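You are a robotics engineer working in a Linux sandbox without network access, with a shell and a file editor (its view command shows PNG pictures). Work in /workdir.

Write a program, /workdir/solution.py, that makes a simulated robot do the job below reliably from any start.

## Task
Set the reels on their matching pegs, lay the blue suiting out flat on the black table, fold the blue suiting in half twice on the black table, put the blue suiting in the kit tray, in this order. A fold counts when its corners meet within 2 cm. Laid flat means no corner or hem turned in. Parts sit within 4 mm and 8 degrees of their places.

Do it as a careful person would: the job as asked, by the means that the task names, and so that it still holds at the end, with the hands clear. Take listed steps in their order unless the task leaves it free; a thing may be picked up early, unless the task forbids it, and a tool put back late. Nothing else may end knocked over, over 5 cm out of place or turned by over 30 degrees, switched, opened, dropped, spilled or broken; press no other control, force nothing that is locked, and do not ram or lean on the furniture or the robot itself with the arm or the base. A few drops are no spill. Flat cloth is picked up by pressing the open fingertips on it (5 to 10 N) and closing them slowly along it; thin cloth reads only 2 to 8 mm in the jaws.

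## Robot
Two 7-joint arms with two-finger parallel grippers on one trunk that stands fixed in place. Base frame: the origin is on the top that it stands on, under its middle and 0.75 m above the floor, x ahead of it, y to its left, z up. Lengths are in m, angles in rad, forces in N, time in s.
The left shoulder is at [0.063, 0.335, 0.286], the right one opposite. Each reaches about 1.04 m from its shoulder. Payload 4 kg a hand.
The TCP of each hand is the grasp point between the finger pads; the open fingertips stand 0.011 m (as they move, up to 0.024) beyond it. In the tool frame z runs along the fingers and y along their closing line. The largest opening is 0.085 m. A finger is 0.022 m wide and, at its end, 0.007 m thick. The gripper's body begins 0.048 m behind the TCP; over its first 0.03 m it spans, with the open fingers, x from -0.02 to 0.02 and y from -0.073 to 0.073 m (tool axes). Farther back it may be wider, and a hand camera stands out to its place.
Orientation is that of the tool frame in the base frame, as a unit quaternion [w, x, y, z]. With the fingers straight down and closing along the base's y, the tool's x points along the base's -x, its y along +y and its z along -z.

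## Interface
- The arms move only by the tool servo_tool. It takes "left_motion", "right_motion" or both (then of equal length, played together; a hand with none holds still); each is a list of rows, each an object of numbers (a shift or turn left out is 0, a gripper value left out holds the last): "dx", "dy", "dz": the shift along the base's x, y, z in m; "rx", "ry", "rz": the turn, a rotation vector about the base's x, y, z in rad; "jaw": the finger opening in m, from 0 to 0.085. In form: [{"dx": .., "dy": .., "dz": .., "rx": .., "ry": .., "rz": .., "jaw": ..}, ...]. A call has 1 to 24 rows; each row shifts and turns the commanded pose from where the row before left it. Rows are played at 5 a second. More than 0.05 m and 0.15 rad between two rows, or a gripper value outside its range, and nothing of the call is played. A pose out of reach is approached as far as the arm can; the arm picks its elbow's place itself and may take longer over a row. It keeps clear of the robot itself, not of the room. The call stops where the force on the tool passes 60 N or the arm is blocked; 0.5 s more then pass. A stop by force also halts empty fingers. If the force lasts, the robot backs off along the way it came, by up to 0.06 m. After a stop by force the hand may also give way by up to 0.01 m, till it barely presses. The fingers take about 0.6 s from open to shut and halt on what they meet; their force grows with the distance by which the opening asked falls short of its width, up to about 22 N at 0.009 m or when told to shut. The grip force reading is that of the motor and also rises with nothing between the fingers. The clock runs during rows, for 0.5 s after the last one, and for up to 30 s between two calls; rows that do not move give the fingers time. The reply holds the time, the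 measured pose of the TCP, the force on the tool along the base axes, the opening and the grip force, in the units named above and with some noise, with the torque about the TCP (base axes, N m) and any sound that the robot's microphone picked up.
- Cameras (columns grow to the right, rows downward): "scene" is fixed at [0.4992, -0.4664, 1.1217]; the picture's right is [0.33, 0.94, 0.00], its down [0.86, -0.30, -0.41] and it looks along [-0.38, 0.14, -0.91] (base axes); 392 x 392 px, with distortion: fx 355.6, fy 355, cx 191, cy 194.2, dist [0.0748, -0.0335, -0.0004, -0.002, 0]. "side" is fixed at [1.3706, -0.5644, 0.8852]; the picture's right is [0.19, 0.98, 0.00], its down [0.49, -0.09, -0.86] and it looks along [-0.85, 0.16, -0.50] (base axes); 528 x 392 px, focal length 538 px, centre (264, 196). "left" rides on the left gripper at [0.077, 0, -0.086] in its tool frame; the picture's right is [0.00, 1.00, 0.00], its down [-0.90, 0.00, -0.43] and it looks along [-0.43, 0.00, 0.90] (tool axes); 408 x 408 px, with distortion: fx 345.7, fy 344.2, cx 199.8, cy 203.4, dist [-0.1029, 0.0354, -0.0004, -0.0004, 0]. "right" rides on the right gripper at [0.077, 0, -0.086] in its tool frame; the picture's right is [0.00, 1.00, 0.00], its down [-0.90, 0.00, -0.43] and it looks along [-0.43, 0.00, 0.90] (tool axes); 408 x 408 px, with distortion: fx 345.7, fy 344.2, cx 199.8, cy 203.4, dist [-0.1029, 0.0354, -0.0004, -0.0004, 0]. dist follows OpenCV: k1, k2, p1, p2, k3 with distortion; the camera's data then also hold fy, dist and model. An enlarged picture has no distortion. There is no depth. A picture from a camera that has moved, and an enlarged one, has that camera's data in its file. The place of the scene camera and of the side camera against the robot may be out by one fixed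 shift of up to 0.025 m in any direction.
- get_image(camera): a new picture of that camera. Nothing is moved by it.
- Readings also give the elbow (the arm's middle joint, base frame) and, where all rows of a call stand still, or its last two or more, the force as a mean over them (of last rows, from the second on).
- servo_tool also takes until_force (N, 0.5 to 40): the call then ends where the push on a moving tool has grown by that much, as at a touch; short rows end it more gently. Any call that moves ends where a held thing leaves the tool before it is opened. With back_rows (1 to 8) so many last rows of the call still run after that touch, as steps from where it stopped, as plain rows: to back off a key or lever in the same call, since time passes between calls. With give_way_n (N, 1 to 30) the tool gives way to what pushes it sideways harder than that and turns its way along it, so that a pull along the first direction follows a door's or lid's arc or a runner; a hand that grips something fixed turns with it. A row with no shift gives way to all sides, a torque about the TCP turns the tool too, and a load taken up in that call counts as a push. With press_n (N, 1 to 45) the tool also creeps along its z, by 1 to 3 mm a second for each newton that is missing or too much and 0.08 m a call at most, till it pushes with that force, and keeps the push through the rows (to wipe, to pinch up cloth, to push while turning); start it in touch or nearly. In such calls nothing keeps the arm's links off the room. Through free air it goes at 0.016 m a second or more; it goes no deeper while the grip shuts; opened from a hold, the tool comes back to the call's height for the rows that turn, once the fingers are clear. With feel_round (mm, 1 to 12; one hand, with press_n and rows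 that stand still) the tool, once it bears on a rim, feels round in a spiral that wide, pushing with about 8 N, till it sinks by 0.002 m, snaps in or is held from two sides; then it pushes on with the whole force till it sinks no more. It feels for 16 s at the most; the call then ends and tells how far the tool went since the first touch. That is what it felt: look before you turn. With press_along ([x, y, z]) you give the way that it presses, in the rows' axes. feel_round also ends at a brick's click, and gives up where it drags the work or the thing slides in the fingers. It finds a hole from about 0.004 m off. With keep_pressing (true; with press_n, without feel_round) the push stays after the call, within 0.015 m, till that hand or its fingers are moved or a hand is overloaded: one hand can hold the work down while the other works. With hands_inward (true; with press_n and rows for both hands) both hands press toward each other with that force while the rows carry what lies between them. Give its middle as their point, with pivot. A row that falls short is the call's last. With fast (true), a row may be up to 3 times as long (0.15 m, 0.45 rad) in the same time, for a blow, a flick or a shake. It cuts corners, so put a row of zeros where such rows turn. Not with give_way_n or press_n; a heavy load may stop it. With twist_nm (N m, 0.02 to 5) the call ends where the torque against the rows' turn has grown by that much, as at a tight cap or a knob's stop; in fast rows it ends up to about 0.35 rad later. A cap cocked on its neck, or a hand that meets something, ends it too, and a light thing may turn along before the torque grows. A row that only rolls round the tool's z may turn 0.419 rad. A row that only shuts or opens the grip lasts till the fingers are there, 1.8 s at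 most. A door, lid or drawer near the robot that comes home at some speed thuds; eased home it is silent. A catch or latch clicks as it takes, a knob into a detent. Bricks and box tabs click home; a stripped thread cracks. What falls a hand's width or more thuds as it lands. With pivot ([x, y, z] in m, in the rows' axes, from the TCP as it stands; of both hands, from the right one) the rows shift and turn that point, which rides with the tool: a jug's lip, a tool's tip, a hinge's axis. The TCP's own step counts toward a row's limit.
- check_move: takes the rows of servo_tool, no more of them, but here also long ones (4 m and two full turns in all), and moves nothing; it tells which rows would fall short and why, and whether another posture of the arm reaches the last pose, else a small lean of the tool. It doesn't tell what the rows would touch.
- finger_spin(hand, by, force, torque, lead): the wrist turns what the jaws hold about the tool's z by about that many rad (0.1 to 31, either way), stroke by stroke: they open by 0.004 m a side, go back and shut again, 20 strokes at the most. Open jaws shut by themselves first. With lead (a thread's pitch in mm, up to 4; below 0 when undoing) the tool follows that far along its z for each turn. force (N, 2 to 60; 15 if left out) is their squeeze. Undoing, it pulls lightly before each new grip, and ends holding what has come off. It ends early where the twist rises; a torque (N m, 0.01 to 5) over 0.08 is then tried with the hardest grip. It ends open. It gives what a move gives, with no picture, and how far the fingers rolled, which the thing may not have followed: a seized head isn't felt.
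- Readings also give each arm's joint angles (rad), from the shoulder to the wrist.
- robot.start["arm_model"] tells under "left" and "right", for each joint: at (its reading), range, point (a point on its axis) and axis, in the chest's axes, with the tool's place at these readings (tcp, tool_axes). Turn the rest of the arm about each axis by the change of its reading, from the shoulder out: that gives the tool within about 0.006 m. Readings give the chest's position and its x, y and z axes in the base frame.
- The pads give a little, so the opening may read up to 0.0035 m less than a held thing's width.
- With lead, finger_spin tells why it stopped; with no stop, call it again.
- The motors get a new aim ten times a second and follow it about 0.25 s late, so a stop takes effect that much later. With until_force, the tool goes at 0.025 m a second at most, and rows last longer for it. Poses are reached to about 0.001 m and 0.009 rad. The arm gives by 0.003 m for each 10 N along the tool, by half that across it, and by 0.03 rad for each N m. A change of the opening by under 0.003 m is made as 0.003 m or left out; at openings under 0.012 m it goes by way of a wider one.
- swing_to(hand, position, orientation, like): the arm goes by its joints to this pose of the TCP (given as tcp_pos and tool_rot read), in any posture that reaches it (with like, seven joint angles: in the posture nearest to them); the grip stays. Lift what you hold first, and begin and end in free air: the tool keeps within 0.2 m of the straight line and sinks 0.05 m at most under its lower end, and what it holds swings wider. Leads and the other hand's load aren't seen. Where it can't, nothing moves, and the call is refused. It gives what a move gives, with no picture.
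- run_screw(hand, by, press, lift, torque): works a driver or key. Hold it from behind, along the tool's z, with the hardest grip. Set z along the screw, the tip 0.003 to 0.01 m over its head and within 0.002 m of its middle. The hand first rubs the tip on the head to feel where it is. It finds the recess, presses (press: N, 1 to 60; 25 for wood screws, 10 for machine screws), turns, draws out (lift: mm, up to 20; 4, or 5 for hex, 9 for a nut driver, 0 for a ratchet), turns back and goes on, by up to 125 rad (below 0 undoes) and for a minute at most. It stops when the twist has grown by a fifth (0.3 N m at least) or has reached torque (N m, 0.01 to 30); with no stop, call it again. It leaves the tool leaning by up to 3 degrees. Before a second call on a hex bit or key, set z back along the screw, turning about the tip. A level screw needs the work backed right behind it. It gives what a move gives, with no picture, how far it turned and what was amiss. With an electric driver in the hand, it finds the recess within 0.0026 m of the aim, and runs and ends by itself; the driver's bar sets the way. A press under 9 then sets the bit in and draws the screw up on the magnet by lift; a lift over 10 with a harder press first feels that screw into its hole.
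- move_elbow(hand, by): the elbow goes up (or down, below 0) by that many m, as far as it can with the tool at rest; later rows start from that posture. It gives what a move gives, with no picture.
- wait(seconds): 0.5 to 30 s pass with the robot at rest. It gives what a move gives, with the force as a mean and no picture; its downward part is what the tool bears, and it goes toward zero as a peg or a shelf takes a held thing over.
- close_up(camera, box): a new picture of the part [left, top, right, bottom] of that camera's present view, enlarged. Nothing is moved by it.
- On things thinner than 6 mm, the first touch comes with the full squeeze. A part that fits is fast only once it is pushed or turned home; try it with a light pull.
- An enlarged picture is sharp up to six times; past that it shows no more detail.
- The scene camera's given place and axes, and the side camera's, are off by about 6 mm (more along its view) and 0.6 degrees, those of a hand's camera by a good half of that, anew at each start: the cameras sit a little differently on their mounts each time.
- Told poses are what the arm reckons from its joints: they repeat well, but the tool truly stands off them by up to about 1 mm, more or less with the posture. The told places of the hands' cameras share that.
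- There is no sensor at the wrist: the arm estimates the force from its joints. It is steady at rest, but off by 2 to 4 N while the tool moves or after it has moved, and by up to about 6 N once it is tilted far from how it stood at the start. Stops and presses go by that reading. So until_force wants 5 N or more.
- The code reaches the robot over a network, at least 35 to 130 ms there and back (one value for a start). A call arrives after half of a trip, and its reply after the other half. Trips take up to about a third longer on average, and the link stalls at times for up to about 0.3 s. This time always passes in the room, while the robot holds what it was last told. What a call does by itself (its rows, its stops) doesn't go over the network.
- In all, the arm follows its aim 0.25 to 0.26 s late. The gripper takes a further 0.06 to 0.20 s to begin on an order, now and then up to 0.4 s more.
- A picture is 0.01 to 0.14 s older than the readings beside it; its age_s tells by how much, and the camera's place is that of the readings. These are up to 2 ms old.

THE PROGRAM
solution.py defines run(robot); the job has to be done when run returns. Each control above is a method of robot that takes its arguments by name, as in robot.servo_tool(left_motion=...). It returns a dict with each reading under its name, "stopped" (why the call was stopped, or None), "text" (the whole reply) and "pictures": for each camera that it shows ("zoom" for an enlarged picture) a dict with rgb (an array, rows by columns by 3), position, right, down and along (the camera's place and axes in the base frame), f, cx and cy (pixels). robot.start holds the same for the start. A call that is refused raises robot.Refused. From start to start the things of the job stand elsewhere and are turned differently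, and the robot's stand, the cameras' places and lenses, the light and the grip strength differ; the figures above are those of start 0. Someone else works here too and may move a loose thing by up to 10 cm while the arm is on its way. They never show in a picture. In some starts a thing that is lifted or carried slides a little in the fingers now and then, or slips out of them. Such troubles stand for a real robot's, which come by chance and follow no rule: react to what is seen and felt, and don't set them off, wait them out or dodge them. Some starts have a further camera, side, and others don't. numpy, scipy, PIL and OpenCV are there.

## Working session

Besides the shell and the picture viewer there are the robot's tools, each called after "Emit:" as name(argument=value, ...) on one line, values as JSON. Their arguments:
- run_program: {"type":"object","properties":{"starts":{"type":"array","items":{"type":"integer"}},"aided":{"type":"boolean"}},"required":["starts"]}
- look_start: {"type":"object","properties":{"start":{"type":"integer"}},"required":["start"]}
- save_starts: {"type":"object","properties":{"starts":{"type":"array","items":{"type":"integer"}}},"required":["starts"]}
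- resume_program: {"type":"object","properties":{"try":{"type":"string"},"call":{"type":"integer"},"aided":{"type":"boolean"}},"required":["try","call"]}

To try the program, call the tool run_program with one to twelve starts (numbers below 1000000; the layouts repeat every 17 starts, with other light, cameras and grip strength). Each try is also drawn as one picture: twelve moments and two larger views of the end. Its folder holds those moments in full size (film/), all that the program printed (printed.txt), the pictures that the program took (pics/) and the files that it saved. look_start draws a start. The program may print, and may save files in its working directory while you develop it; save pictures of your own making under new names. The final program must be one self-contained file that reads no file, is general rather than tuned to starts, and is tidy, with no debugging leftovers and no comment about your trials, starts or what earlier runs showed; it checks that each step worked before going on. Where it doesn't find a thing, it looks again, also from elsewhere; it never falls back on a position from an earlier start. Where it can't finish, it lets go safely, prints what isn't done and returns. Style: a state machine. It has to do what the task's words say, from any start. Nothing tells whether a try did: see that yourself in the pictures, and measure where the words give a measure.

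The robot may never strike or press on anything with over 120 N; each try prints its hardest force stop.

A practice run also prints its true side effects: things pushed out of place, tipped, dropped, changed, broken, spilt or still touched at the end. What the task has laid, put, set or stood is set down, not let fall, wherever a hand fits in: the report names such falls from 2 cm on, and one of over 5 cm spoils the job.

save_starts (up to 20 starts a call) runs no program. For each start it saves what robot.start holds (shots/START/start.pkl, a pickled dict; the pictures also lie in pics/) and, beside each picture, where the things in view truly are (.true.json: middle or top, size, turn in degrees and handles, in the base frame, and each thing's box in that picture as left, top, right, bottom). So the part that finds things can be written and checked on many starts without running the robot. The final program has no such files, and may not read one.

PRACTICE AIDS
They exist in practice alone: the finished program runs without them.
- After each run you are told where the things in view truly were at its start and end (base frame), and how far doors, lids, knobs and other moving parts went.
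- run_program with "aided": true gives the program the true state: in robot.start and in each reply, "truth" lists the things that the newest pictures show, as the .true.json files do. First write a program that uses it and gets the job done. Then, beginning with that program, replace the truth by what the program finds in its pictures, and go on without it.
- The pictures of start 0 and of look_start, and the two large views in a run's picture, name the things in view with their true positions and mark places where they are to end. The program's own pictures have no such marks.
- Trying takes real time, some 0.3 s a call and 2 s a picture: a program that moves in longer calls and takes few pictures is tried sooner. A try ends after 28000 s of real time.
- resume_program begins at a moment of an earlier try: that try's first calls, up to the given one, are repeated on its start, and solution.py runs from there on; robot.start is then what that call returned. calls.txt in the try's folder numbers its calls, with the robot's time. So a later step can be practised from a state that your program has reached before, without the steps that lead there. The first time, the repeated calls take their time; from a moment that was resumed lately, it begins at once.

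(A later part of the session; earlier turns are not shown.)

View /workdir/view/a.png

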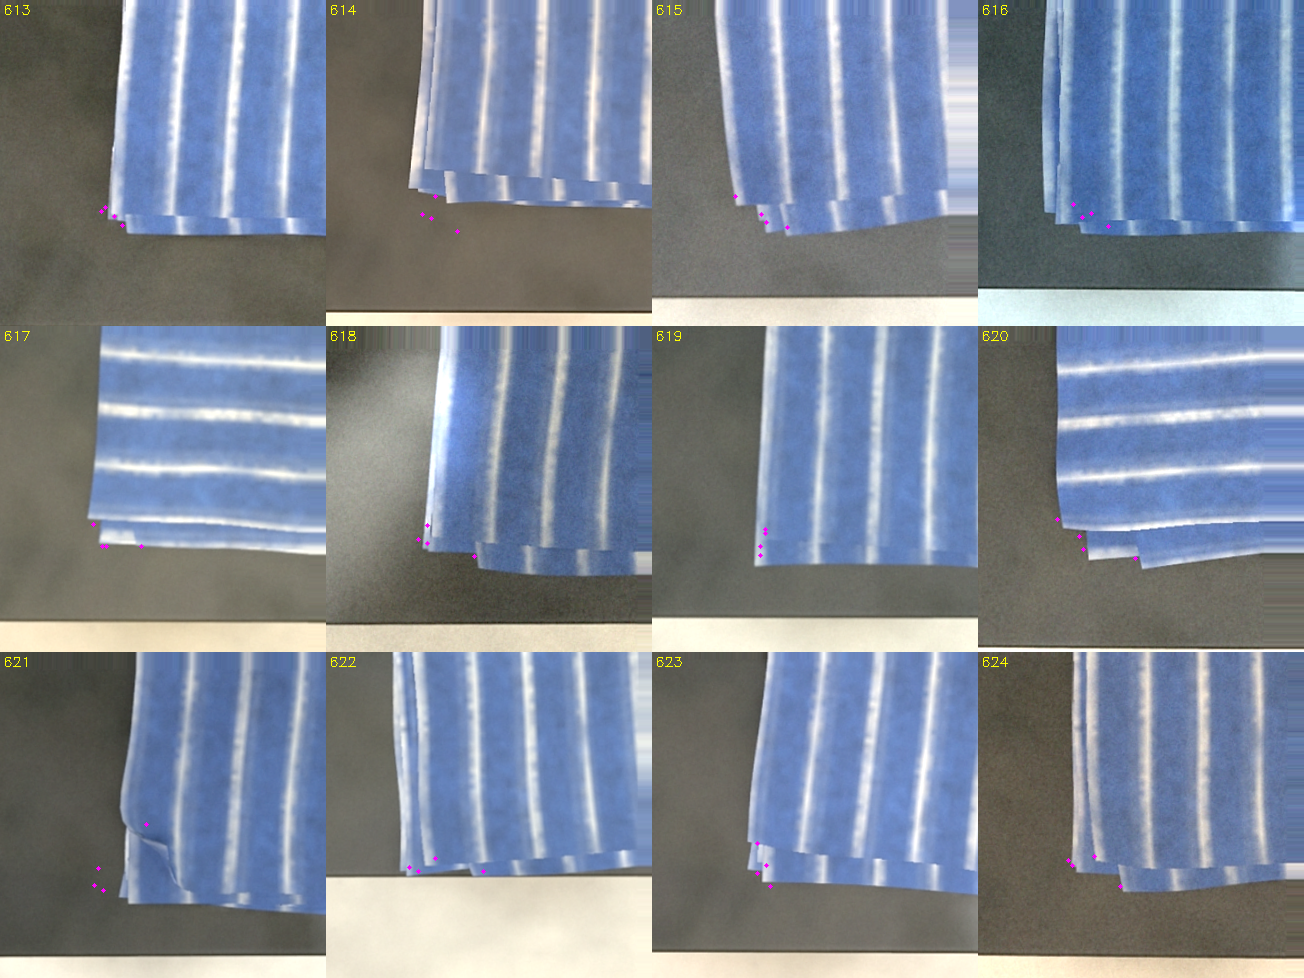

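```bash
cd /workdir; wc -l src/*.py; cat src/10_head.py src/20_geometry.py src/30_rig.py
```

```text
   17 src/10_head.py
  117 src/20_geometry.py
  229 src/30_rig.py
  186 src/40_cloth_vision.py
  243 src/50_tray_vision.py
  149 src/60_reels.py
  409 src/70_flat.py
  208 src/80_fold.py
   65 src/85_stow.py
   82 src/90_job.py
 1705 total
"""Reels onto their pegs; the blue suiting laid flat, folded twice and put in the kit tray.

The job is a state machine (class Job). Every state starts from a fresh look, so a slip or a
thing that was moved only sends it back to the state that deals with what is seen then.
"""
import math
from collections import Counter
from contextlib import suppress

import cv2
import numpy as np
from scipy import ndimage
from scipy.optimize import least_squares, linear_sum_assignment
from scipy.spatial.transform import Rotation

deg = math.radians


# ---------------------------------------------------------------- geometry and cameras

FINGERS_DOWN = np.diag([-1.0, 1.0, -1.0])
UP = np.array([0, 0, 0.06, 0, 0, 0])  # added to a pose, takes the fingers clear of the work


def unit(v):
    return np.asarray(v, float) / max(np.linalg.norm(v), 1e-9)


def heading(angle):
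    return np.array([math.cos(angle), math.sin(angle)])


def bearing(v):
    return math.atan2(v[1], v[0])


def left_of(v):
    return np.array([-v[1], v[0]])


def nearest_turn(angle, to, period=2 * math.pi):
    """The angle, give or take whole periods, that lies nearest to another."""
    return to + (angle - to + period / 2) % period - period / 2


def ramp(x, zero, one):
    return np.clip((x - zero) / (one - zero), 0.0, 1.0)


def pose(xy, z, yaw, tilt=0.0, roll=0.0):
    """A hand pose. The jaws close across yaw, tilt leans the wrist toward yaw, and roll leans it
    toward the right of yaw."""
    return np.array([xy[0], xy[1], z, yaw, tilt, roll], float)


def tool_axes(p):
    return Rotation.from_euler("ZYX", p[3:]).as_matrix() @ FINGERS_DOWN


def project(picture, points):
    """Pixels at which a picture shows points of the base frame."""
    d = np.asarray(points, float) - picture["position"]
    depth = np.maximum(d @ picture["along"], 1e-3)
    x, y = d @ picture["right"] / depth, d @ picture["down"] / depth
    if picture.get("dist") is not None:
        k1, k2, p1, p2, k3 = picture["dist"]
        r2 = np.minimum(x * x + y * y, 1.0)
        k = 1 + r2 * (k1 + r2 * (k2 + r2 * k3))
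        x, y = x * k + 2 * p1 * x * y + p2 * (r2 + 2 * x * x), y * k + p1 * (r2 + 2 * y * y) + 2 * p2 * x * y
    return np.stack([picture["f"] * x + picture["cx"], picture.get("fy", picture["f"]) * y + picture["cy"]], -1)


def on_level(picture, pixels, z):
    """Where the sight lines of pixels meet the level z."""
    pixels = np.asarray(pixels, float)
    camera = np.array([[picture["f"], 0, picture["cx"]], [0, picture.get("fy", picture["f"]), picture["cy"]], [0, 0, 1]])
    dist = np.array(picture["dist"] if picture.get("dist") is not None else [0.0] * 5, float)
    flat = cv2.undistortPoints(pixels.reshape(-1, 1, 2), camera, dist).reshape(pixels.shape)
    rays = flat[..., :1] * picture["right"] + flat[..., 1:] * picture["down"] + picture["along"]
    origin = np.asarray(picture["position"], float)
    return origin[:2] + rays[..., :2] * (z - origin[2]) / rays[..., 2:]


def remounted(picture, mount):
    """A picture with its camera shifted and turned, in its own axes, by these six numbers."""
    axes = np.array([picture["right"], picture["down"], picture["along"]], float).T
    right, down, along = (axes @ Rotation.from_rotvec(mount[3:]).as_matrix()).T
    return {**picture, "position": picture["position"] + axes @ mount[:3], "right": right, "down": down, "along": along}


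class TopView:
    """A picture redrawn on a level plane: rows run along x, columns along y."""

    def __init__(self, picture, centre, size, z=0.0, step=0.001):
        self.picture, self.step, self.origin = picture, step, np.asarray(centre, float)[:2] - size / 2
        ticks = np.arange(int(size / step)) * step
        self.x, self.y = np.meshgrid(self.origin[0] + ticks, self.origin[1] + ticks, indexing="ij")
        u, v = np.moveaxis(project(picture, np.dstack([self.x, self.y, np.full_like(self.x, z)])), -1, 0).astype(np.float32)
        rgb = np.asarray(picture["rgb"], np.float32)
        self.seen = (u >= 0) & (v >= 0) & (u <= rgb.shape[1] - 1) & (v <= rgb.shape[0] - 1)
        self.rgb = cv2.remap(rgb, u, v, cv2.INTER_LINEAR, borderMode=cv2.BORDER_REPLICATE)

    def points(self, cells):
        return self.origin + np.asarray(cells, float) * self.step

    def sample(self, field, points):
        cells = (np.asarray(points, float) - self.origin) / self.step
        return ndimage.map_coordinates(field, np.moveaxis(cells, -1, 0), order=1, mode="nearest")


def blur(image, sigma):
    return cv2.GaussianBlur(np.asarray(image, np.float32), (0, 0), sigma)


def disc(radius):
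    return cv2.getStructuringElement(cv2.MORPH_ELLIPSE, (2 * radius + 1, 2 * radius + 1))


def closed(mask, radius):
    return cv2.morphologyEx(mask.astype(np.uint8), cv2.MORPH_CLOSE, disc(radius)) > 0


def opened(mask, radius):
    return cv2.morphologyEx(mask.astype(np.uint8), cv2.MORPH_OPEN, disc(radius)) > 0


def grown(mask, radius):
    return cv2.dilate(mask.astype(np.uint8), disc(radius)) > 0


def largest(mask):
    labels, count = ndimage.label(mask)
    return labels == 1 + np.argmax(np.bincount(labels.ravel())[1:]) if count else mask


# ---------------------------------------------------------------- the robot

HANDS = ("left", "right")
HAND_CAMERA = np.array([0.077, 0.0, -0.086])  # in the tool frame
CAMERA_SQUINT = 0.444  # between a hand camera's view and its fingers
HAND_LENGTH = 0.307  # wrist to TCP
FINGER_WIDTH = 0.022
ARM_LENGTH = 0.72  # shoulder to wrist
WRIST_ROOM = 0.25  # the wrist has to keep that far from over its arm's base
PIN_FORCE = 8.0
ONE_PLY = 0.001  # the least opening that tells of cloth in the jaws


class Trouble(Exception):
    """A step didn't go as planned; the job lets go and looks again."""


class Rig:
    """Moves by absolute poses, and pictures of places."""

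    def __init__(self, robot):
        self.robot, self.now = robot, dict(robot.start)
        chest, axes = np.array(self.now["chest position"]), np.array(self.now["chest axes"])
        self.shoulder = {h: chest + np.array(self.now["arm_model"][h]["point"][1]) @ axes for h in HANDS}
        self.base = {h: (chest + np.array(self.now["arm_model"][h]["point"][0]) @ axes)[:2] for h in HANDS}
        self.yaw = {h: self.easy_yaw(h, self.now[h + "_tcp_pos"]) for h in HANDS}
        self.lens, self.mount = {}, {h: np.zeros(6) for h in HANDS}

    def call(self, tool, **arguments):
        try:
            reply = getattr(self.robot, tool)(**arguments)
        except self.robot.Refused as refusal:
            raise Trouble(f"{tool} was refused: {refusal}") from None
        self.now.update(reply)
        return reply

    def gap(self, hand):
        return self.now[hand + "_finger_gap"]

    def pose(self, hand):
        w, x, y, z = self.now[hand + "_tool_rot"]
        yaw, tilt, roll = Rotation.from_matrix(Rotation.from_quat([x, y, z, w]).as_matrix() @ FINGERS_DOWN).as_euler("ZYX")
        self.yaw[hand] = nearest_turn(yaw, self.yaw[hand])
        return np.array([*self.now[hand + "_tcp_pos"], self.yaw[hand], tilt, roll])

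    def easy_yaw(self, hand, xy):
        """The yaw at which the wrist is in the middle of its range."""
        return bearing(np.asarray(xy[:2]) - self.base[hand]) + math.pi

    def right_pose(self, spots, yaw):
        """The right hand's pose at the first of some spots, with the jaws closing across yaw. Near the
        arm's base the hand has to lean away from it."""
        tilt = max(np.radians([0, 8, -8, 16, -16, 24, -24, 32, -32]), key=lambda tilt: min(self.wrist_room(spots, yaw, tilt), WRIST_ROOM))
        return pose(spots[0], 0.025, yaw, tilt)

    def wrist_room(self, spots, yaw, tilt):
        """How near the right wrist comes to its arm's base while the fingers stand on these spots."""
        return np.linalg.norm(np.asarray(spots) + HAND_LENGTH * math.sin(tilt) * heading(yaw) - self.base["right"], axis=1).min()

    def room_to_left(self, spot, distance):
        """How much further left a spot could lie and still be that far from the right arm's base."""
        x, y = spot - self.base["right"]
        return -y - math.sqrt(max(distance ** 2 - x ** 2, 0.0))

    def play(self, rows, **options):
        """Plays {hand: rows}. Tells whether a touch that was asked for ended it."""
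        for k in range(0, max(map(len, rows.values())), 24):
            stopped = self.call("servo_tool", **{h + "_motion": r[k:k + 24] for h, r in rows.items()}, **options)["stopped"]
            for hand, r in rows.items():
                self.yaw[hand] += sum(row.get("rz", 0.0) for row in r[k:k + 24]) / 2  # it stands somewhere along that turn
                self.pose(hand)
            if stopped and "until_force" in options and "left the tool" not in stopped:
                return True
            if stopped:
                raise Trouble(stopped)
        return False

    def rows(self, ways, step, turn, jaw):
        """Rows that take the hands together through {hand: poses}, with one opening or one for each pose."""
        rows, last = {h: [] for h in ways}, [self.pose(h) for h in ways]
        for k, targets in enumerate(zip(*ways.values())):
            grip = {} if jaw is None else {"jaw": float(jaw[k] if np.ndim(jaw) else jaw)}
            n = max(max(np.linalg.norm((b - a)[:3]) / step, np.abs(b - a)[3:].sum() / turn) for a, b in zip(last, targets))
            for hand, track in zip(ways, np.linspace(last, targets, max(1, math.ceil(n)) + 1, axis=1)):
                for a, b in zip(track, track[1:]):
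                    spin = Rotation.from_matrix(tool_axes(b) @ tool_axes(a).T).as_rotvec()
                    rows[hand].append(dict(zip(("dx", "dy", "dz", "rx", "ry", "rz"), map(float, [*(b - a)[:3], *spin])), **grip))
            last = targets
        return rows

    def move(self, ways, step=0.048, jaw=None, strict=True, **options):
        """Takes the hands through {hand: poses}. A hand that was under load ends a little off, so it gets a second go."""
        for _ in range(2):
            touched = self.play(self.rows(ways, step, 0.145, jaw), **options)
            misses = {h: self.pose(h) - way[-1] for h, way in ways.items()}
            ways = {h: ways[h][-1:] for h, miss in misses.items() if np.linalg.norm(miss[:3]) > 0.008 or np.abs(miss[3:]).max() > 0.08}
            if touched or not strict or not ways:
                return touched
            jaw = None
            say('  SHORT', {h: r3(misses[h]) for h in ways}, 'of', [r3(w[0]) for w in ways.values()], *[r3(self.now[k + '_joint angles'], 1) for k in HANDS], [self.now[h + '_ft_force'] for h in ways], self.now['time'])
        raise Trouble(f"the {' and '.join(ways)} hand fell short of its pose")

    def swing(self, hand, target, like):
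        """Takes a hand to a pose by its joints, in the posture nearest to some angles."""
        x, y, z, w = map(float, Rotation.from_matrix(tool_axes(target)).as_quat())
        stopped = self.call("swing_to", hand=hand, position=target[:3].tolist(), orientation=[w, x, y, z], like=like)["stopped"]
        self.yaw[hand] = target[3]
        if stopped:
            raise Trouble(stopped)

    def reaches(self, ways, jaw=None):
        rows = self.rows(ways, 0.5, 1.2, jaw)
        return "every row is in reach" in self.call("check_move", **{h + "_motion": r for h, r in rows.items()})["text"]

    def trim(self, hand, target):
        """Takes out the millimetre that a move may leave."""
        miss = target[:3] - self.pose(hand)[:3]
        if np.linalg.norm(miss) > 0.0005:
            self.shift([hand], miss)

    def route(self, hand, target, height):
        """Poses that lead up to a height, round the arm's own base, and down to the target."""
        start = self.pose(hand)
        a, b = start[:2] - self.base[hand], target[:2] - self.base[hand]
        way = [np.r_[start[:2], max(start[2], height), start[3:]], np.r_[target[:2], max(target[2], height), target[3:]]]
        way = list(np.linspace(*way, 4))
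        for p, s in zip(way, np.linspace(0, 1, 4)):
            radius = np.linalg.norm(a) * (1 - s) + np.linalg.norm(b) * s
            p[:2] = self.base[hand] + radius * heading(bearing(a) * (1 - s) + bearing(b) * s)
        return way + [target]

    def travel(self, targets, height=0.09, **options):
        self.move({h: self.route(h, t, height) for h, t in targets.items()}, **options)

    def shift(self, hands, by, rows=1, jaw=None, **options):
        row = dict(zip(("dx", "dy", "dz"), (float(v) / rows for v in by)), **({} if jaw is None else {"jaw": float(jaw)}))
        return self.play({h: [row] * rows for h in hands}, **options)

    def rise(self, hands, z):
        """Lifts hands that are to hold nothing, whatever leaves the fingers on the way."""
        for _ in range(4):
            low = {h: [np.r_[self.pose(h)[:2], z, self.pose(h)[3:]]] for h in hands if self.pose(h)[2] < z - 0.01}
            if low:
                with suppress(Trouble):
                    self.move(low, step=0.03, strict=False)

    def station(self, hand, target, height, jaw):
        """Takes an empty hand to a pose well above the table. An arm that has wound itself toward its limits is swung back."""
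        self.travel({hand: target}, height, jaw=jaw, strict=False)
        q, miss = self.now[hand + "_joint angles"], self.pose(hand) - target
        short = np.linalg.norm(miss[:3]) > 0.015 or np.abs(miss[3:]).max() > 0.1
        if short or abs(q[2]) > 1.3 or abs(math.sin(q[1]) * math.sin(q[2])) > 0.35:
            side, easy = 1 if hand == "right" else -1, self.easy_yaw(hand, target)
            with suppress(Trouble):
                self.swing(hand, target, [side * (easy - math.pi), 0.4, 0.0, 1.4, 0.0, 1.35, side * nearest_turn(target[3] - easy, 0.0)])
            say('  untwist', hand, short, r3(q, 2), r3(self.now[hand + "_joint angles"], 2), r3(self.pose(hand) - target))

    def camera_pose(self, xy, height, yaw):
        """The hand pose that puts its camera over a place, looking nearly straight down."""
        p = pose(xy, height, yaw, 0.3)
        p[:3] -= tool_axes(p) @ HAND_CAMERA
        return p

    def picture(self, camera):
        self.lens[camera] = self.call("get_image", camera=camera)["pictures"][camera]
        return remounted(self.lens[camera], self.mount.get(camera, np.zeros(6)))

    def close_up(self, hand, point, size):
        """An enlarged picture of a square of that size around a point."""
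        lens = self.lens.get(hand) or self.robot.start.get("pictures", {}).get(hand) or self.picture(hand)
        p = self.pose(hand)
        axes = tool_axes(p)
        s, c = math.sin(CAMERA_SQUINT), math.cos(CAMERA_SQUINT)
        lens = {**lens, "position": p[:3] + axes @ HAND_CAMERA, "right": axes[:, 1], "down": axes @ [-c, 0, -s], "along": axes @ [-s, 0, c]}
        side = min(lens["rgb"].shape[:2])
        half = min(side / 2, 0.5 * size * lens["f"] / ((np.asarray(point) - lens["position"]) @ lens["along"]))
        u, v = np.clip(project(lens, point), half, side - half)
        box = [int(u - half), int(v - half), int(u + half), int(v + half)]
        return remounted(self.call("close_up", camera=hand, box=box)["pictures"]["zoom"], self.mount[hand])

    def pinch(self, targets, opening, floor=0.0):
        """Presses the open fingertips on the cloth at {hand: pose}, closes them slowly and lifts a
        little. Tells the openings that are left."""
        n = math.ceil(opening / 0.0048)
        rows = [{"jaw": float(j), "rz": 0.001 * (-1) ** k} for k, j in enumerate(np.linspace(opening, 0, n + 1)[1:])]
        empty = list(targets)
        for force in (7.0, 10.0):
            level = {h: np.r_[targets[h][:2], floor + touch_height(targets[h][4]) - 0.003, targets[h][3:]] for h in empty}
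            self.travel(level, height=0.075 + 6 * floor, jaw=opening)
            press = {"press_n": force, "press_along": [0, 0, -1]}
            self.play({h: [{"jaw": opening}] * 3 for h in empty}, **press)
            self.play({h: rows + [{"rz": 0.001}] for h in empty}, **press)
            self.shift(empty, [0, 0, 0.014], rows=2)
            empty = [h for h in targets if self.gap(h) < ONE_PLY]
            if not empty:
                return [self.gap(h) for h in targets]
            say('  missed', empty)
        raise Trouble("the pinch took no cloth")

    def let_go(self, hands, away):
        """Opens low over the table, and leaves the way the cloth was laid."""
        dx, dy = (float(v) for v in away)
        rows = [{"jaw": 0.028}, {"dx": dx, "dy": dy, "dz": 0.004}, {"dx": dx, "dy": dy, "dz": 0.02}, {"dz": 0.045}]
        self.play({h: rows for h in hands})

    def pin(self, targets, jaw=0.0, force=PIN_FORCE):
        """Presses the fingertips on the table at {hand: pose}."""
        touch = {h: np.r_[p[:2], touch_height(p[4], jaw), p[3:]] for h, p in targets.items()}
        self.travel({h: p + [0, 0, 0.016, 0, 0, 0] for h, p in touch.items()}, height=0.075, jaw=jaw, strict=False)
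        self.move({h: [p] for h, p in touch.items()}, step=0.006)
        self.play({h: [{"jaw": jaw}] * 2 for h in touch}, press_n=force, press_along=[0, 0, -1])

    def slide(self, shifts, turn=0.0, force=PIN_FORCE):
        """Draws pinned cloth over the table by {hand: shift}, turning it about one fixed point."""
        n = max(2, *(math.ceil(np.linalg.norm(by) / 0.012) for by in shifts.values()), math.ceil(abs(turn) / 0.08))
        arc = np.exp(1j * turn * np.arange(n) / n)
        rows = {h: [{"dx": d.real, "dy": d.imag, "rz": float(turn / n)} for d in (complex(*by) * arc / arc.sum()).tolist()] for h, by in shifts.items()}
        self.play(rows, press_n=force, press_along=[0, 0, -1])


def finger_reach(jaw):
    """How far the fingertips stand beyond the TCP. They draw back as they open."""
    return 0.0245 - 0.0135 * (jaw / 0.085) ** 3


def touch_height(tilt, jaw=0.0):
    """The TCP's height when the fingertips touch the table."""
    return finger_reach(jaw) * math.cos(tilt) + 0.011 * abs(math.sin(tilt))
```

```bash
cd /workdir; cat src/80_fold.py
```

```text
# ---------------------------------------------------------------- folding

FOLDED = 0.146  # what a side measures when it is folded in half
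OVERHANG = 0.0215  # a hem is drawn this far over the table's edge, so that the jaws get it by its faces
PIN_LAG = {"left": 0.003, "right": 0.0}  # by how much the cloth falls behind a fingertip that draws it; a leaning one rolls
HEM_LINE = -0.42  # the y of the cloth's left side at that time
FROM_CORNER = 0.02
LEAD = 0.0065  # the first fold's upper layer is aimed this far to the right, as it needs more length round the second fold
INWARD = {"left": -1, "right": 1}  # along y, from each hand's corner
SLANT = {"left": (deg(64), deg(19)), "right": (deg(27), deg(18))}  # the wrist's bearing and rise from the hem
HEM_POSTURE = {"left": [0.85, 1.1, 0.0, 1.0, -1.5, 0.8, 1.1], "right": [-0.3, 0.9, 0.0, 1.4, 0.6, 1.5, -1.2]}

# Stations of a hand: how far out its lower pad is, how high, by how many degrees it is raised, and the opening.
UNDER_HEM = [(0.032, 0.03, 20, 0.054), (0.03, -0.032, 0, 0.054), (0.004, -0.032, 0, 0.054)]
SCOOP = [(0.004, -0.022, 0, 0.046), (0.007, -0.016, 0, 0.04), (0.01, -0.011, 0, 0.034), (0.01, -0.007, 0, 0.029), (0.008, -0.004, 0, 0.024),
         (0.006, -0.002, 0, 0.019), (0.005, -0.001, 0, 0.013), (0.005, 0.0, 0, 0.007), *[(0.005, 0.0, 0, 0.0)] * 3]


def squared_up(corners):
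    """A quad's corners, anticlockwise from the rear one on the right."""
    return np.roll(corners, -np.argmin(corners.sum(1)), axis=0)


def hem_pose(hand, tip, raised, jaw=0.0, turn=0.0):
    """The pose with one jaw over the other and the lower pad's inmost corner at tip. It is raised about the hem."""
    swing, rise = SLANT[hand]
    axes = Rotation.from_euler("yz", [-raised, turn]).as_matrix() @ tool_axes(pose((0, 0), 0, swing + math.pi / 2, 0, math.pi / 2 - rise))
    yaw, tilt, roll = Rotation.from_matrix(axes @ FINGERS_DOWN).as_euler("ZYX")
    return np.r_[tip + axes @ [0.011, jaw / 2, -finger_reach(jaw)], nearest_turn(yaw, deg(120)), tilt, roll]


class FoldStates:
    """A fold: both hands take the front hem, let the cloth hang, draw it back onto the table till only
    the other hem stands over the edge, look where that lies, and bring their own hem down on it."""

    def follow(self, places, stations, step=0.025, turn=0.0):
        """Takes the hands through stations, which are reckoned from {hand: place}."""
        stations = [(*station, 0.0)[:4] for station in stations]
        ways = {h: [hem_pose(h, np.r_[xy + out * heading(turn), z], deg(raised), jaw, turn) for out, z, raised, jaw in stations] for h, xy in places.items()}
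        self.rig.move(ways, step, jaw=[station[3] for station in stations])

    def gauge_camera(self):
        """A second look, from the far side, tells how the right camera sits on its hand."""
        rig = self.rig
        other = self.view_cloth(self.cloth_at, 0.46, deg(175))
        if other is None or np.linalg.norm(other.centre - self.cloth.centre) > 0.025:
            return self.judge_spread
        sightings = [[(c.view.picture, np.r_[corner, 0.0]) for corner in squared_up(c.sharp_corners())] for c in (self.cloth, other)]
        mount = fit_mount(list(zip(*sightings)))
        rig.mount["right"] = rig.mount["right"] + mount
        self.corners = np.mean([[on_level(remounted(p, mount), project(p, c), 0.0) for p, c in s] for s in sightings], axis=0)
        self.table.fronts = [self.table.edge]
        for cloth in (self.cloth, other):
            view = TopView(remounted(cloth.view.picture, mount), cloth.centre, 0.52)
            self.table.note(view, cloth_mask(view))
        truth('flat', self.corners); say('  edge', r3(self.table.fronts, 4), rig.now['time'])
        return self.push_out if self.table.felt else self.feel_edge

    def feel_edge(self):
        """The jaws will work within millimetres of the table's edge, so a fingertip checks where that is."""
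        rig, seen, y = self.rig, self.table.edge, self.corners[:, 1].mean()
        start = pose((seen + FINGER_WIDTH / 2 + 0.011, y), 0.014, math.pi)
        rig.travel({"right": start + UP / 2}, jaw=0.0)
        touched = not rig.move({"right": [start]}, step=0.01, until_force=10) and rig.shift(["right"], [-0.022, 0, 0], rows=12, until_force=6)
        felt = rig.pose("right")[0] - FINGER_WIDTH / 2
        say('  felt', touched, r3(felt, 4), 'seen', r3(seen, 4), rig.now['right_ft_force'], rig.now['time'])
        rig.shift(["right"], [0.008, 0, 0])
        rig.rise(["right"], 0.08)
        if touched and abs(felt - seen) < 0.008:
            self.table.felt, self.table.sight_error = felt, np.array([seen - felt, 0.0, 0.0])
            self.corners = self.corners + [felt - seen, 0.0]
        return self.push_out

    def push_out(self):
        """Both hands pin the front corners and draw them out over the table's edge."""
        rig, front = self.rig, dict(zip(HANDS, self.corners[[2, 1]]))
        width, along = np.linalg.norm(front["left"] - front["right"]), unit(front["left"] - front["right"])
        self.hem = {"left": np.array([self.table.edge + OVERHANG, HEM_LINE]), "right": np.array([self.table.edge + OVERHANG, HEM_LINE - width])}
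        spots = {h: front[h] + 0.02 * INWARD[h] * along + 0.045 * left_of(along) for h in HANDS}
        goals = {h: self.hem[h] + [PIN_LAG[h] - 0.045, 0.02 * INWARD[h]] for h in HANDS}
        leans = {"left": deg(31 + 7 * ramp(spots["left"][1], LEFT_LINE, LEFT_LINE - 0.02)), "right": deg(-10)}
        rig.pin({h: pose(spots[h], 0, bearing(along), leans[h]) for h in HANDS}, force=6.0)
        rig.slide({h: goals[h] - spots[h] for h in HANDS}, deg(90) - bearing(along), force=6.0)
        rig.rise(HANDS, 0.13)
        truth('pushed')
        return self.take_hem

    def see_hem(self, out):
        """{hand: where it sees its corner} of a hem that lies about that far out over the table's edge."""
        self.follow(self.places, [(out - 0.044, 0.042, 42)], 0.02)
        self.rig.tag = 'hem'
        corners = {h: hem_corner(self.rig.picture(h), [self.table.edge + out, self.hem[h][1]], -INWARD[h], max(out, 0)) for h in self.places}
        self.rig.tag = ''
        say('  hem', {h: None if c is None else r3(c * 1000, 0) for h, c in corners.items()})
        shifts = [corner - self.hem[h] for h, corner in corners.items() if corner is not None]
        if not shifts:
            raise Trouble("no corner shows at the table's edge")
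        return {h: self.hem[h] + shifts[0] if corner is None else corner for h, corner in corners.items()}

    def clamp_hem(self, inset):
        """Scoops up the overhanging hem and shuts the jaws on it, that far from its corners."""
        rig, edge = self.rig, self.table.edge
        self.places = {h: np.array([edge, corner[1] + INWARD[h] * FROM_CORNER]) for h, corner in self.hem.items()}
        for hand, place in self.places.items():
            rig.swing(hand, hem_pose(hand, np.r_[place, 0.12], deg(35)), HEM_POSTURE[hand])
        self.hem = self.see_hem(OVERHANG)
        if max(abs(corner[0] - edge - OVERHANG) for corner in self.hem.values()) > 0.011:
            raise Trouble("the hem doesn't stand over the edge as it should")
        self.places = {h: np.array([edge, corner[1] + INWARD[h] * inset]) for h, corner in self.hem.items()}
        self.follow(self.places, UNDER_HEM)
        truth('open')
        self.follow(self.places, SCOOP)
        truth('gripped'); say('  gaps', [rig.gap(h) for h in self.hem], [rig.now[h + '_ft_force'] for h in self.hem], rig.now['time'])
        if min(map(rig.gap, self.hem)) < ONE_PLY:
            raise Trouble("the jaws missed the hem")

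    def take_hem(self):
        self.clamp_hem(FROM_CORNER)
        return self.double_over

    def double_over(self):
        rig, places = self.rig, self.places
        first = places["left"][1] - places["right"][1] > 0.2
        self.follow(places, [(0.008, 0.03, 12), (-0.04, 0.15, 28), (-0.03, 0.29, 28), (0.035, 0.29, 28)], 0.035)
        truth('hang')
        self.follow(places, [(0.035, 0.18, 28), (-0.055, 0.17, 28)])
        back, height = (-0.195, 0.149) if first else (-0.186, 0.144)
        level = {**places, "left": places["left"] + [0.006 * first, 0.0]}  # its steeper slant takes more of the hem
        for _ in range(3):
            self.follow(level, [(back, height, 28), (-0.142, 0.135, 28)], 0.018)
            truth('back')
            below = self.see_hem(-0.012)
            truth('look')
            self.follow(places, [(-0.12, 0.115, 28)])
            excess = max(corner[0] for corner in below.values()) - self.table.edge
            if excess < 0.003:
                break
            height += 0.6 * excess + 0.003
        asides = np.array([below[h][1] - self.hem[h][1] for h in HANDS])
        aside = 1.3 * asides.mean() - LEAD if first else asides.mean() - np.clip(asides.mean(), -0.002, 0.002)
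        slack = np.clip(0.002 + (asides[0] - asides[1]) / 4, 0.0, 0.005)  # of each half of the held hem
        bite = {h: np.clip(self.hem[h][0] - self.table.edge - 0.002, 0.01, 0.02) for h in HANDS}
        creep = {h: first * 0.006 * ramp(self.table.edge - below[h][0], 0.025, 0.005) for h in HANDS}  # of a hem that lies at the very edge
        above = {h: np.array([below[h][0] + creep[h] - bite[h], places[h][1] + aside - INWARD[h] * slack]) for h in HANDS}
        raised = 25 + 8 * ramp(self.table.edge - below["left"][0], 0.005, 0.025)  # keeps the knuckles off the table
        self.follow(above, [(-0.1, 0.115, 28), (-0.045, 0.062, 28), (-0.012, 0.028, raised), (0.0, 0.01, raised)], 0.014)
        truth('laid'); say('  aside', r3(aside), rig.now['time'], [rig.now[h + '_ft_force'] for h in HANDS])
        self.fallback = self.judge_strip if first else self.judge_packet
        self.follow(above, [(0.0, 0.011, raised, 0.007), *[(0.0, 0.011, raised, 0.015)] * 2, (0.035, 0.016, raised, 0.015), (0.04, 0.06, raised, 0.015)], 0.012)
        truth('left')
        self.cloth_at = np.mean(list(above.values()), axis=0) - [0.055, 0]
        return self.fallback

    def judge_strip(self):
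        self.cloth = cloth = self.see_cloth(0.42)
        if self.needs_drawing_in(cloth, 0.01):
            return self.draw_in
        self.corners = corners = squared_up(cloth.sharp_corners())
        truth('strip', corners)
        sides, faults = sides_of(corners), shape_faults(cloth, cloth.quad())
        say('  strip', r3(sides), r3(faults), r3(cloth.area / SIDE ** 2))
        widths, lengths = np.sort(sides).reshape(2, 2)
        if np.abs(widths - FOLDED).max() > 0.011 or lengths.min() < 0.28 or max(faults[:2]) > 0.012:
            return self.pull_open
        along = corners[1] + corners[2] - corners[0] - corners[3]
        placed = sides[0] > sides[1] and abs(bearing(along)) < deg(12) and np.linalg.norm(corners.mean(0) - self.strip_place()) < 0.03
        return self.push_out if placed else self.turn_strip

    def strip_place(self):
        return np.array([self.table.edge - 0.175, HEM_LINE - 0.105])

    def turn_strip(self):
        """Turns the strip's end to the table's edge. Pinned across the end that has the longer way, it doesn't buckle."""
        rig, corners = self.rig, self.corners
        along = nearest_turn(bearing(max(corners - np.roll(corners, 1, 0), key=np.linalg.norm)), deg(45), math.pi)
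        self.cloth_at = self.strip_place()
        for reach, tilt in ((0.128, deg(25)), (0.128, deg(33)), (0.09, deg(33)), (0.05, deg(33))):
            start, end = corners.mean(0) - reach * heading(along), self.cloth_at - reach * heading(0)
            if rig.wrist_room([start], along, tilt) > WRIST_ROOM:
                break
        rig.pin({"right": pose(start, 0, along, tilt)}, 0.085)
        rig.slide({"right": end - start}, -along)
        rig.rise(["right"], 0.08)
        return self.judge_strip

    def is_packet(self, cloth):
        corners = squared_up(cloth.quad())
        sides, faults = sides_of(corners), shape_faults(cloth, corners)
        truth('packet', corners)
        say('  packet', r3(sides), r3(faults), r3(cloth.area / SIDE ** 2), 't', self.rig.now['time'])
        return np.abs(sides - FOLDED).max() < 0.011 and max(faults[:2]) < 0.012

    def judge_packet(self):
        self.fallback = self.judge_packet
        self.cloth = cloth = self.see_cloth(0.3)
        if cloth.centre[1] > TRAY_SIDE:
            if not self.lies_in_tray(cloth):
                return self.pull_open
            self.done, self.after_reels = 3, self.finish
            return self.make_way
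        if self.needs_drawing_in(cloth, 0.0):
            return self.draw_in
        if not self.is_packet(cloth):
            return self.pull_open
        self.done, self.after_reels = 2, self.take_packet
        return self.survey_tray
```

```bash
cd /workdir; cat src/40_cloth_vision.py src/85_stow.py src/90_job.py
```

```text
# ---------------------------------------------------------------- seeing the cloth

SPACING = 0.002  # between the points of an outline


def blueness(rgb):
    return (rgb[..., 2] - rgb[..., 0]) / (rgb[..., 2] + rgb[..., 0] + 16.0)


def cloth_mask(view):
    """The cloth's silhouette, or None. Colour ratios keep shadows out of it."""
    blue = blueness(blur(view.rgb, 0.9))
    smooth = blur(blue, 4)
    if view.seen.mean() < 0.1:
        return None
    ground, peak = np.percentile(smooth[view.seen], [35, 99])
    if peak - ground < 0.12:
        return None
    core = largest(opened((smooth > (ground + peak) / 2) & view.seen, 4))
    if core.sum() * view.step ** 2 < 0.004:
        return None
    around = grown(core, 25) & ~grown(core, 10) & view.seen
    ground = np.median(smooth[around]) if around.any() else ground
    contrast = np.percentile(blue[core], 60) - ground
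    if contrast < 0.17:
        return None
    level = ground + 0.45 * contrast
    mask = opened(closed((blue > level) & grown(core, 30) & view.seen, 3), 1)
    mask = ndimage.binary_fill_holes(largest(mask))
    # Chalk on the table shines through the cloth: bridge the bites that it takes out of the edge.
    red = cv2.medianBlur(np.minimum(view.rgb[..., 0], 255).astype(np.uint8), 7)
    backdrop = cv2.morphologyEx(red, cv2.MORPH_OPEN, np.ones((81, 81), np.uint8))
    chalk = opened((red > 1.6 * backdrop.astype(float) + 12) & (blur(blue, 2) < level), 3)
    patches, count = ndimage.label(grown(chalk, 14))
    for k in range(1, count + 1):
        patch = patches == k
        if (patch & mask).sum() > 100 and patch.sum() * view.step ** 2 < 0.014:
            hull = cv2.convexHull(cv2.findNonZero((patch & mask).astype(np.uint8)))
            mask = cv2.fillConvexPoly(mask.astype(np.uint8), hull, 1) > 0
    return ndimage.binary_fill_holes(mask)


class Cloth:
    """The cloth as seen from above: its outline (anticlockwise), and where that is hem or corner."""

    def __init__(self, view, mask):
        self.view, self.mask = view, mask
        self.area = mask.sum() * view.step ** 2
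        self.centre = view.points(ndimage.center_of_mass(mask))
        self.cut_off = bool((mask & ~ndimage.binary_erosion(view.seen, iterations=4)).any())
        self.depth = (ndimage.distance_transform_edt(mask) - ndimage.distance_transform_edt(~mask)) * view.step
        self.outline = self.trace()
        self.stripes = self.stripe_field()
        self.hem, self.corner, self.tips = self.read_outline()

    def trace(self):
        contours, _ = cv2.findContours(self.mask.astype(np.uint8), cv2.RETR_EXTERNAL, cv2.CHAIN_APPROX_NONE)
        line = self.view.points(max(contours, key=len)[:, 0, ::-1])
        line = ndimage.gaussian_filter1d(line, 1.5, axis=0, mode="wrap")
        if cv2.contourArea(line.astype(np.float32), oriented=True) < 0:
            line = line[::-1]
        line = np.vstack([line, line[:1]])
        run = np.r_[0, np.cumsum(np.linalg.norm(np.diff(line, axis=0), axis=1))]
        at = np.arange(0, run[-1], SPACING)
        return np.stack([np.interp(at, run, line[:, 0]), np.interp(at, run, line[:, 1])], 1)

    def stripe_field(self):
        """The stripes' direction as a complex number of twice its angle."""
        light = np.log(blur(self.view.rgb[..., :2].mean(-1), 0.8) + 8)
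        gx, gy = np.gradient(light)
        square = -(gx + 1j * gy) ** 2 * (self.depth > 0.003)
        return (blur(square.real, 5) + 1j * blur(square.imag, 5)) / (blur(np.abs(square), 5) + 1e-9)

    def read_outline(self):
        """A hem runs along the stripes (+1) or straight across them (-1); two such meet squarely at a corner."""
        z = self.outline @ [1, 1j]
        along = np.roll(z, -5) - np.roll(z, 5)
        along /= np.abs(along) + 1e-9
        inside = z + 0.008j * along
        stripes = self.view.sample(self.stripes, np.stack([inside.real, inside.imag], 1))
        match = stripes * np.conj(along) ** 2
        match = ndimage.uniform_filter1d(match.real, 5, mode="wrap") + 1j * ndimage.uniform_filter1d(match.imag, 5, mode="wrap")
        skew = np.abs(np.angle(match ** 2)) / 4
        hem = ramp(skew, deg(20), deg(9)) * ramp(np.abs(match), 0.3, 0.6) * np.sign(match.real)
        arms = ndimage.uniform_filter1d(hem, 17, mode="wrap")
        turn = np.angle((np.roll(z, -22) - np.roll(z, -6)) / (np.roll(z, 6) - np.roll(z, 22)))
        corner = np.sqrt(np.maximum(-np.roll(arms, 14) * np.roll(arms, -14), 0)) * ramp(np.abs(turn - math.pi / 2), deg(40), deg(15))
        bend = np.angle((np.roll(z, -10) - z) / (z - np.roll(z, 10)))
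        tips = np.flatnonzero((bend == ndimage.maximum_filter1d(bend, 21, mode="wrap")) & (bend > deg(28)))
        return hem, ndimage.maximum_filter1d(corner, 7, mode="wrap"), tips

    def arc(self, i, j):
        """Indices of the outline from i on to j."""
        n = len(self.outline)
        return np.arange(i, i + (j - i) % n + 1) % n

    def inset(self, points):
        return self.view.sample(self.depth, points)

    def edge_line(self, a, b, first, last, reach):
        """(normal, offset) of the outline where it runs within reach of a-b, from first to last along it."""
        along = unit(b - a)
        s, off = (self.outline - a) @ along, (self.outline - a) @ left_of(along)
        near = (s > first) & (s < last) & (np.abs(off) < reach)
        if near.sum() >= 10:
            vx, vy, px, py = cv2.fitLine((self.outline[near] * 1000).astype(np.float32), cv2.DIST_L1, 0, 0.01, 0.01).ravel()
            a, along = np.array([px, py]) / 1000.0, np.array([vx, vy], float)
        return left_of(along), left_of(along) @ a

    def quad(self):
        """Four corners, anticlockwise, where straight lines laid on the four sides meet."""
        corners = cv2.boxPoints(cv2.minAreaRect((self.outline * 1000).astype(np.float32))) / 1000.0
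        corners = corners[np.argsort([bearing(c - corners.mean(0)) for c in corners])].astype(float)
        for reach in (0.03, 0.012, 0.006):
            lines = [self.edge_line(a, b, 0.015, np.linalg.norm(b - a) - 0.015, reach) for a, b in zip(corners, np.roll(corners, -1, 0))]
            corners = np.array([crossing(m, n) for m, n in zip(lines[-1:] + lines[:-1], lines)])
        return corners

    def dents(self, least):
        """Places on the quad's rim that the cloth falls short of, the worst first. A blunt corner counts for more."""
        corners = self.quad()
        rim = rim_of(corners)
        depth = -self.inset(rim)
        for k, corner in enumerate(corners):
            reach = self.outline @ unit(corner - self.centre)
            tip = self.outline[reach > reach.max() - 0.01]
            depth[k * len(rim) // 4] += 0.4 * max(np.ptp(tip @ left_of(unit(corner - self.centre))) - 0.026, 0)
        worst = np.flatnonzero((depth == ndimage.maximum_filter1d(depth, 17, mode="wrap")) & (depth > least))
        return list(rim[worst[np.argsort(-depth[worst])]])

    def sharp_corners(self):
        """The quad's corners, placed by the hems right beside them."""
        quad = self.quad()
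        return np.array([crossing(*(self.edge_line(c, quad[(k + side) % 4], 0.008, 0.045, 0.014) for side in (-1, 1))) for k, c in enumerate(quad)])


def crossing(line, other):
    return np.linalg.lstsq([line[0], other[0]], [line[1], other[1]], rcond=None)[0]


def table_edge(view, valid, axis, low, high):
    """Where, between low and high along x (axis 0) or y (1), the dark table ends; or None."""
    light = np.log(blur(view.rgb, 1.0) + 12)
    change = np.linalg.norm(np.gradient(light, axis=axis), axis=-1) * valid
    strength = np.percentile(change, 80, axis=1 - axis)
    ticks = view.origin[axis] + np.arange(len(strength)) * view.step
    strength[(ticks < low) | (ticks > high)] = 0
    return ticks[np.argmax(strength)] if strength.max() > 0.07 else None


def hem_corner(picture, guess, side, droop):
    """The front corner on one side (+1 is left) of the cloth, near a guess; or None. Its y is read
    behind the length that droops."""
    view = TopView(picture, guess, 0.1)
    blue = ndimage.grey_closing(blueness(blur(view.rgb, 0.7)), 5)
    if view.seen.mean() < 0.2:
        return None
    ground, peak = np.percentile(blue[view.seen], [20, 95])
    mask = largest(opened((blue > (ground + peak) / 2) & view.seen, 2))
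    if peak - ground < 0.12 or mask.sum() < 250:
        return None
    out, aside = view.x[mask], view.y[mask] * side
    tip = np.argmax(out + aside)
    beside, behind = np.abs(aside - aside[tip] + 0.012) < 0.006, np.abs(out - out[tip] + 0.012 + droop) < 0.006
    if not (beside.any() and behind.any()):
        return None
    corner = np.array([out[beside].max(), side * aside[behind].max()])
    return corner if abs(corner[1] - guess[1]) < 0.035 else None


def sides_of(corners):
    return np.linalg.norm(np.roll(corners, -1, 0) - corners, axis=1)


def rim_of(corners):
    return np.concatenate([np.linspace(a, b, 40, endpoint=False) for a, b in zip(corners, np.roll(corners, -1, 0))])


def shape_faults(cloth, corners):
    """How far the silhouette strays from four straight sides, and how far those are from square."""
    missing = -cloth.inset(rim_of(corners)).min()
    outside = max(((a - cloth.outline) @ left_of(unit(b - a))).max() for a, b in zip(corners, np.roll(corners, -1, 0)))
    diagonals = np.linalg.norm(corners[:2] - corners[2:], axis=1)
    return missing, outside, abs(diagonals[0] - diagonals[1])



# ---------------------------------------------------------------- into the tray

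RIGHT_PARK = pose((0.3, -0.6), 0.25, deg(90))
PACKET_OVERHANG = 0.026  # more than for one layer, so that the jaws also get the shortest of the four
PACKET_HOLD = 0.068  # from the packet's open corner, along its hems


class StowStates:
    """The right hand takes the packet by its four hems and lays it in the tray."""

    def take_packet(self):
        rig, corners = self.rig, squared_up(self.cloth.quad())
        self.fallback = self.judge_packet
        self.stand_by(LEFT_PARK)
        along = unit(corners[2] - corners[1])
        spot = corners[1:3].mean(0) + 0.04 * left_of(along)
        self.hem = {"right": np.array([self.table.edge + PACKET_OVERHANG, spot[1] - FOLDED / 2])}
        rig.pin({"right": pose(spot, 0, nearest_turn(bearing(along) + math.pi / 2, math.pi, math.pi))}, 0.085)
        rig.slide({"right": [self.hem["right"][0] - 0.04 - spot[0], 0.0]}, deg(90) - bearing(along))
        rig.rise(["right"], 0.13)
        truth('pushed')
        self.clamp_hem(PACKET_HOLD)
        return self.lay_packet

    def lay_packet(self):
        rig, tray, place = self.rig, self.tray, self.places["right"]
        turn = nearest_turn(bearing(tray.out), 0.0, math.pi / 2)
        bed = {"right": tray.bed + (PACKET_HOLD - FOLDED / 2) * left_of(heading(turn)) - 0.005 * heading(turn)}
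        self.follow(self.places, [(0.006, 0.035, 15), (-0.035, 0.1, 35), (-0.085, 0.15, 45), (-0.095, 0.22, 45)])
        truth('hang')
        self.cloth_at = tray.bed
        self.follow({"right": np.array([place[0], -0.3])}, [(-0.095, 0.22, 45)], 0.035)
        self.follow(bed, [(-0.05, 0.22, 45), (-0.082, 0.17, 45)], 0.03, turn)
        truth('carried')
        self.follow(bed, [(-0.082, 0.14, 45), (-0.05, 0.118, 45), (0.0, 0.078, 42), (0.04, 0.036, 35), (0.056, 0.017, 30)], 0.014, turn)
        truth('laid'); say('  force', rig.now['right_ft_force'])
        self.follow(bed, [(0.056, 0.018, 30, 0.009), *[(0.056, 0.018, 30, 0.018)] * 2, (0.08, 0.03, 30, 0.018), (0.09, 0.09, 30, 0.018)], 0.012, turn)
        truth('left')
        self.after_reels = self.judge_tray
        return self.make_way

    def make_way(self):
        self.rig.station("right", RIGHT_PARK, 0.25, 0.085)
        return self.survey_tray

    def lies_in_tray(self, cloth):
        """A pleat only shortens the packet. Corners that have come apart make it ragged or skewed."""
        corners = cloth.quad()
        sides, faults = sides_of(corners), shape_faults(cloth, corners)
        truth('tray'); say('  in tray', r3(cloth.centre - self.tray.bed), r3(sides), r3(faults), r3(cloth.area / SIDE ** 2), 't', self.rig.now['time'])
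        folded = sides.min() > 0.105 and sides.max() < FOLDED + 0.02 and max(faults) < 0.01 + 0.003 * self.lately("lay_packet")
        return folded and self.tray.floor_at(cloth.centre) > 0 and self.tray.room(cloth.outline).min() > 0

    def judge_tray(self):
        """The pictures that found the reels on their pegs should also show the packet. Else it gets a closer look."""
        views = [TopView(picture, self.tray.bed, 0.3, TRAY_FLOOR) for picture in self.survey.pictures]
        good = sum(mask is not None and self.lies_in_tray(Cloth(view, mask)) for view, mask in zip(views, map(cloth_mask, views)))
        return self.finish if good > 1 else self.judge_packet

    def finish(self):
        self.done = 3
        self.rig.station("right", RIGHT_PARK, 0.25, 0.085)
        self.stand_by(LEFT_PARK)


# ---------------------------------------------------------------- the job

CLOTH_STEPS = ["lay the suiting flat", "fold it twice", "put it in the tray"]
MOST_VISITS = 40  # of any one state
MOST_TROUBLES = 8  # of any one kind
TIME_LIMIT = 3000.0


class Job(ReelStates, FlatStates, FoldStates, StowStates):
    """Each state is a method that does one step, checks it and returns the next state."""

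    def __init__(self, robot):
        self.rig, self.history, self.troubles = Rig(robot), [], Counter()
        self.reels_set, self.done = False, 0  # how many of the cloth's steps are done
        self.fallback = self.locate_tray  # where to go on from after trouble
        self.after_reels = self.judge_spread  # and from a look that finds the reels on their pegs
        self.tray = self.survey = self.discs = self.held = None
        self.reels = {}
        self.table, self.cloth_at = Table(), LOOKOUTS[0]
        self.cloth = self.dent = self.pair = self.holds = self.corners = self.hem = self.places = None
        self.leftward = 0.0
        self.shares = {}  # how far open the cloth lay after each spread since it was last pulled open
        self.smoothed = []  # (place on the cloth, depth) of the dents that were stroked since it was last laid

    def lately(self, state, steps=0):
        """How often a state came up in so many last steps, or at all."""
        return self.history[-steps:].count(state)

    def worth_going_on(self):
        return (max(Counter(self.history).values(), default=0) < MOST_VISITS and max(self.troubles.values(), default=0) < MOST_TROUBLES
                and self.rig.now["time"] < TIME_LIMIT)

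    def run(self):
        state = self.fallback
        while state is not None and self.worth_going_on():
            self.history.append(state.__name__)
            try:
                state = state()
            except Trouble as trouble:
                print(f"{state.__name__}: {trouble}")
                say(f"{state.__name__}: {trouble}", self.rig.now['time']); truth('trouble')
                self.troubles[str(trouble)] += 1
                state = self.recover
        if state is not None:
            with suppress(Trouble):
                self.recover()
        left = ["set the reels on their pegs"] * (not self.reels_set) + CLOTH_STEPS[self.done:]
        print("not done: " + "; ".join(left) if left else "done")

    def recover(self):
        """Sets down what the hands hold and takes them clear."""
        rig = self.rig
        if self.held:
            self.put_reel_back()
        poses = {h: rig.pose(h) for h in HANDS}
        on_edge = [h for h, p in poses.items() if abs(p[5]) > deg(40)]  # one jaw over the other
        holding = [h for h in HANDS if ONE_PLY < rig.gap(h) < 0.012]
        if any(poses[h][2] > 0.06 or poses[h][0] > 0.34 and h not in on_edge for h in holding):
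            with suppress(Trouble):
                self.set_cloth_down(holding)
        rig.play({h: [{"jaw": max(min(rig.gap(h), 0.085), 0.016 if h in on_edge else 0.028)}] for h in HANDS})
        if on_edge:
            with suppress(Trouble):
                rig.shift(on_edge, [0.04, 0, 0.004], rows=3)
        rig.rise(HANDS, 0.1)
        return self.fallback

    def set_cloth_down(self, hands):
        """Carries hanging cloth back over the table and lays it there."""
        ways = {}
        for hand in hands:
            p = self.rig.pose(hand)
            y = min(p[1], {"left": -0.46, "right": -0.56}[hand])
            ways[hand] = [np.r_[place, p[3:]] for place in ((*p[:2], max(p[2], 0.28)), (0.28, y, 0.28), (0.17, y, 0.26), (0.3, y, 0.045))]
            self.cloth_at = np.array([0.22, y - 0.05])
        self.rig.move(ways, step=0.03, strict=False)


def run(robot):
    Job(robot).run()
```

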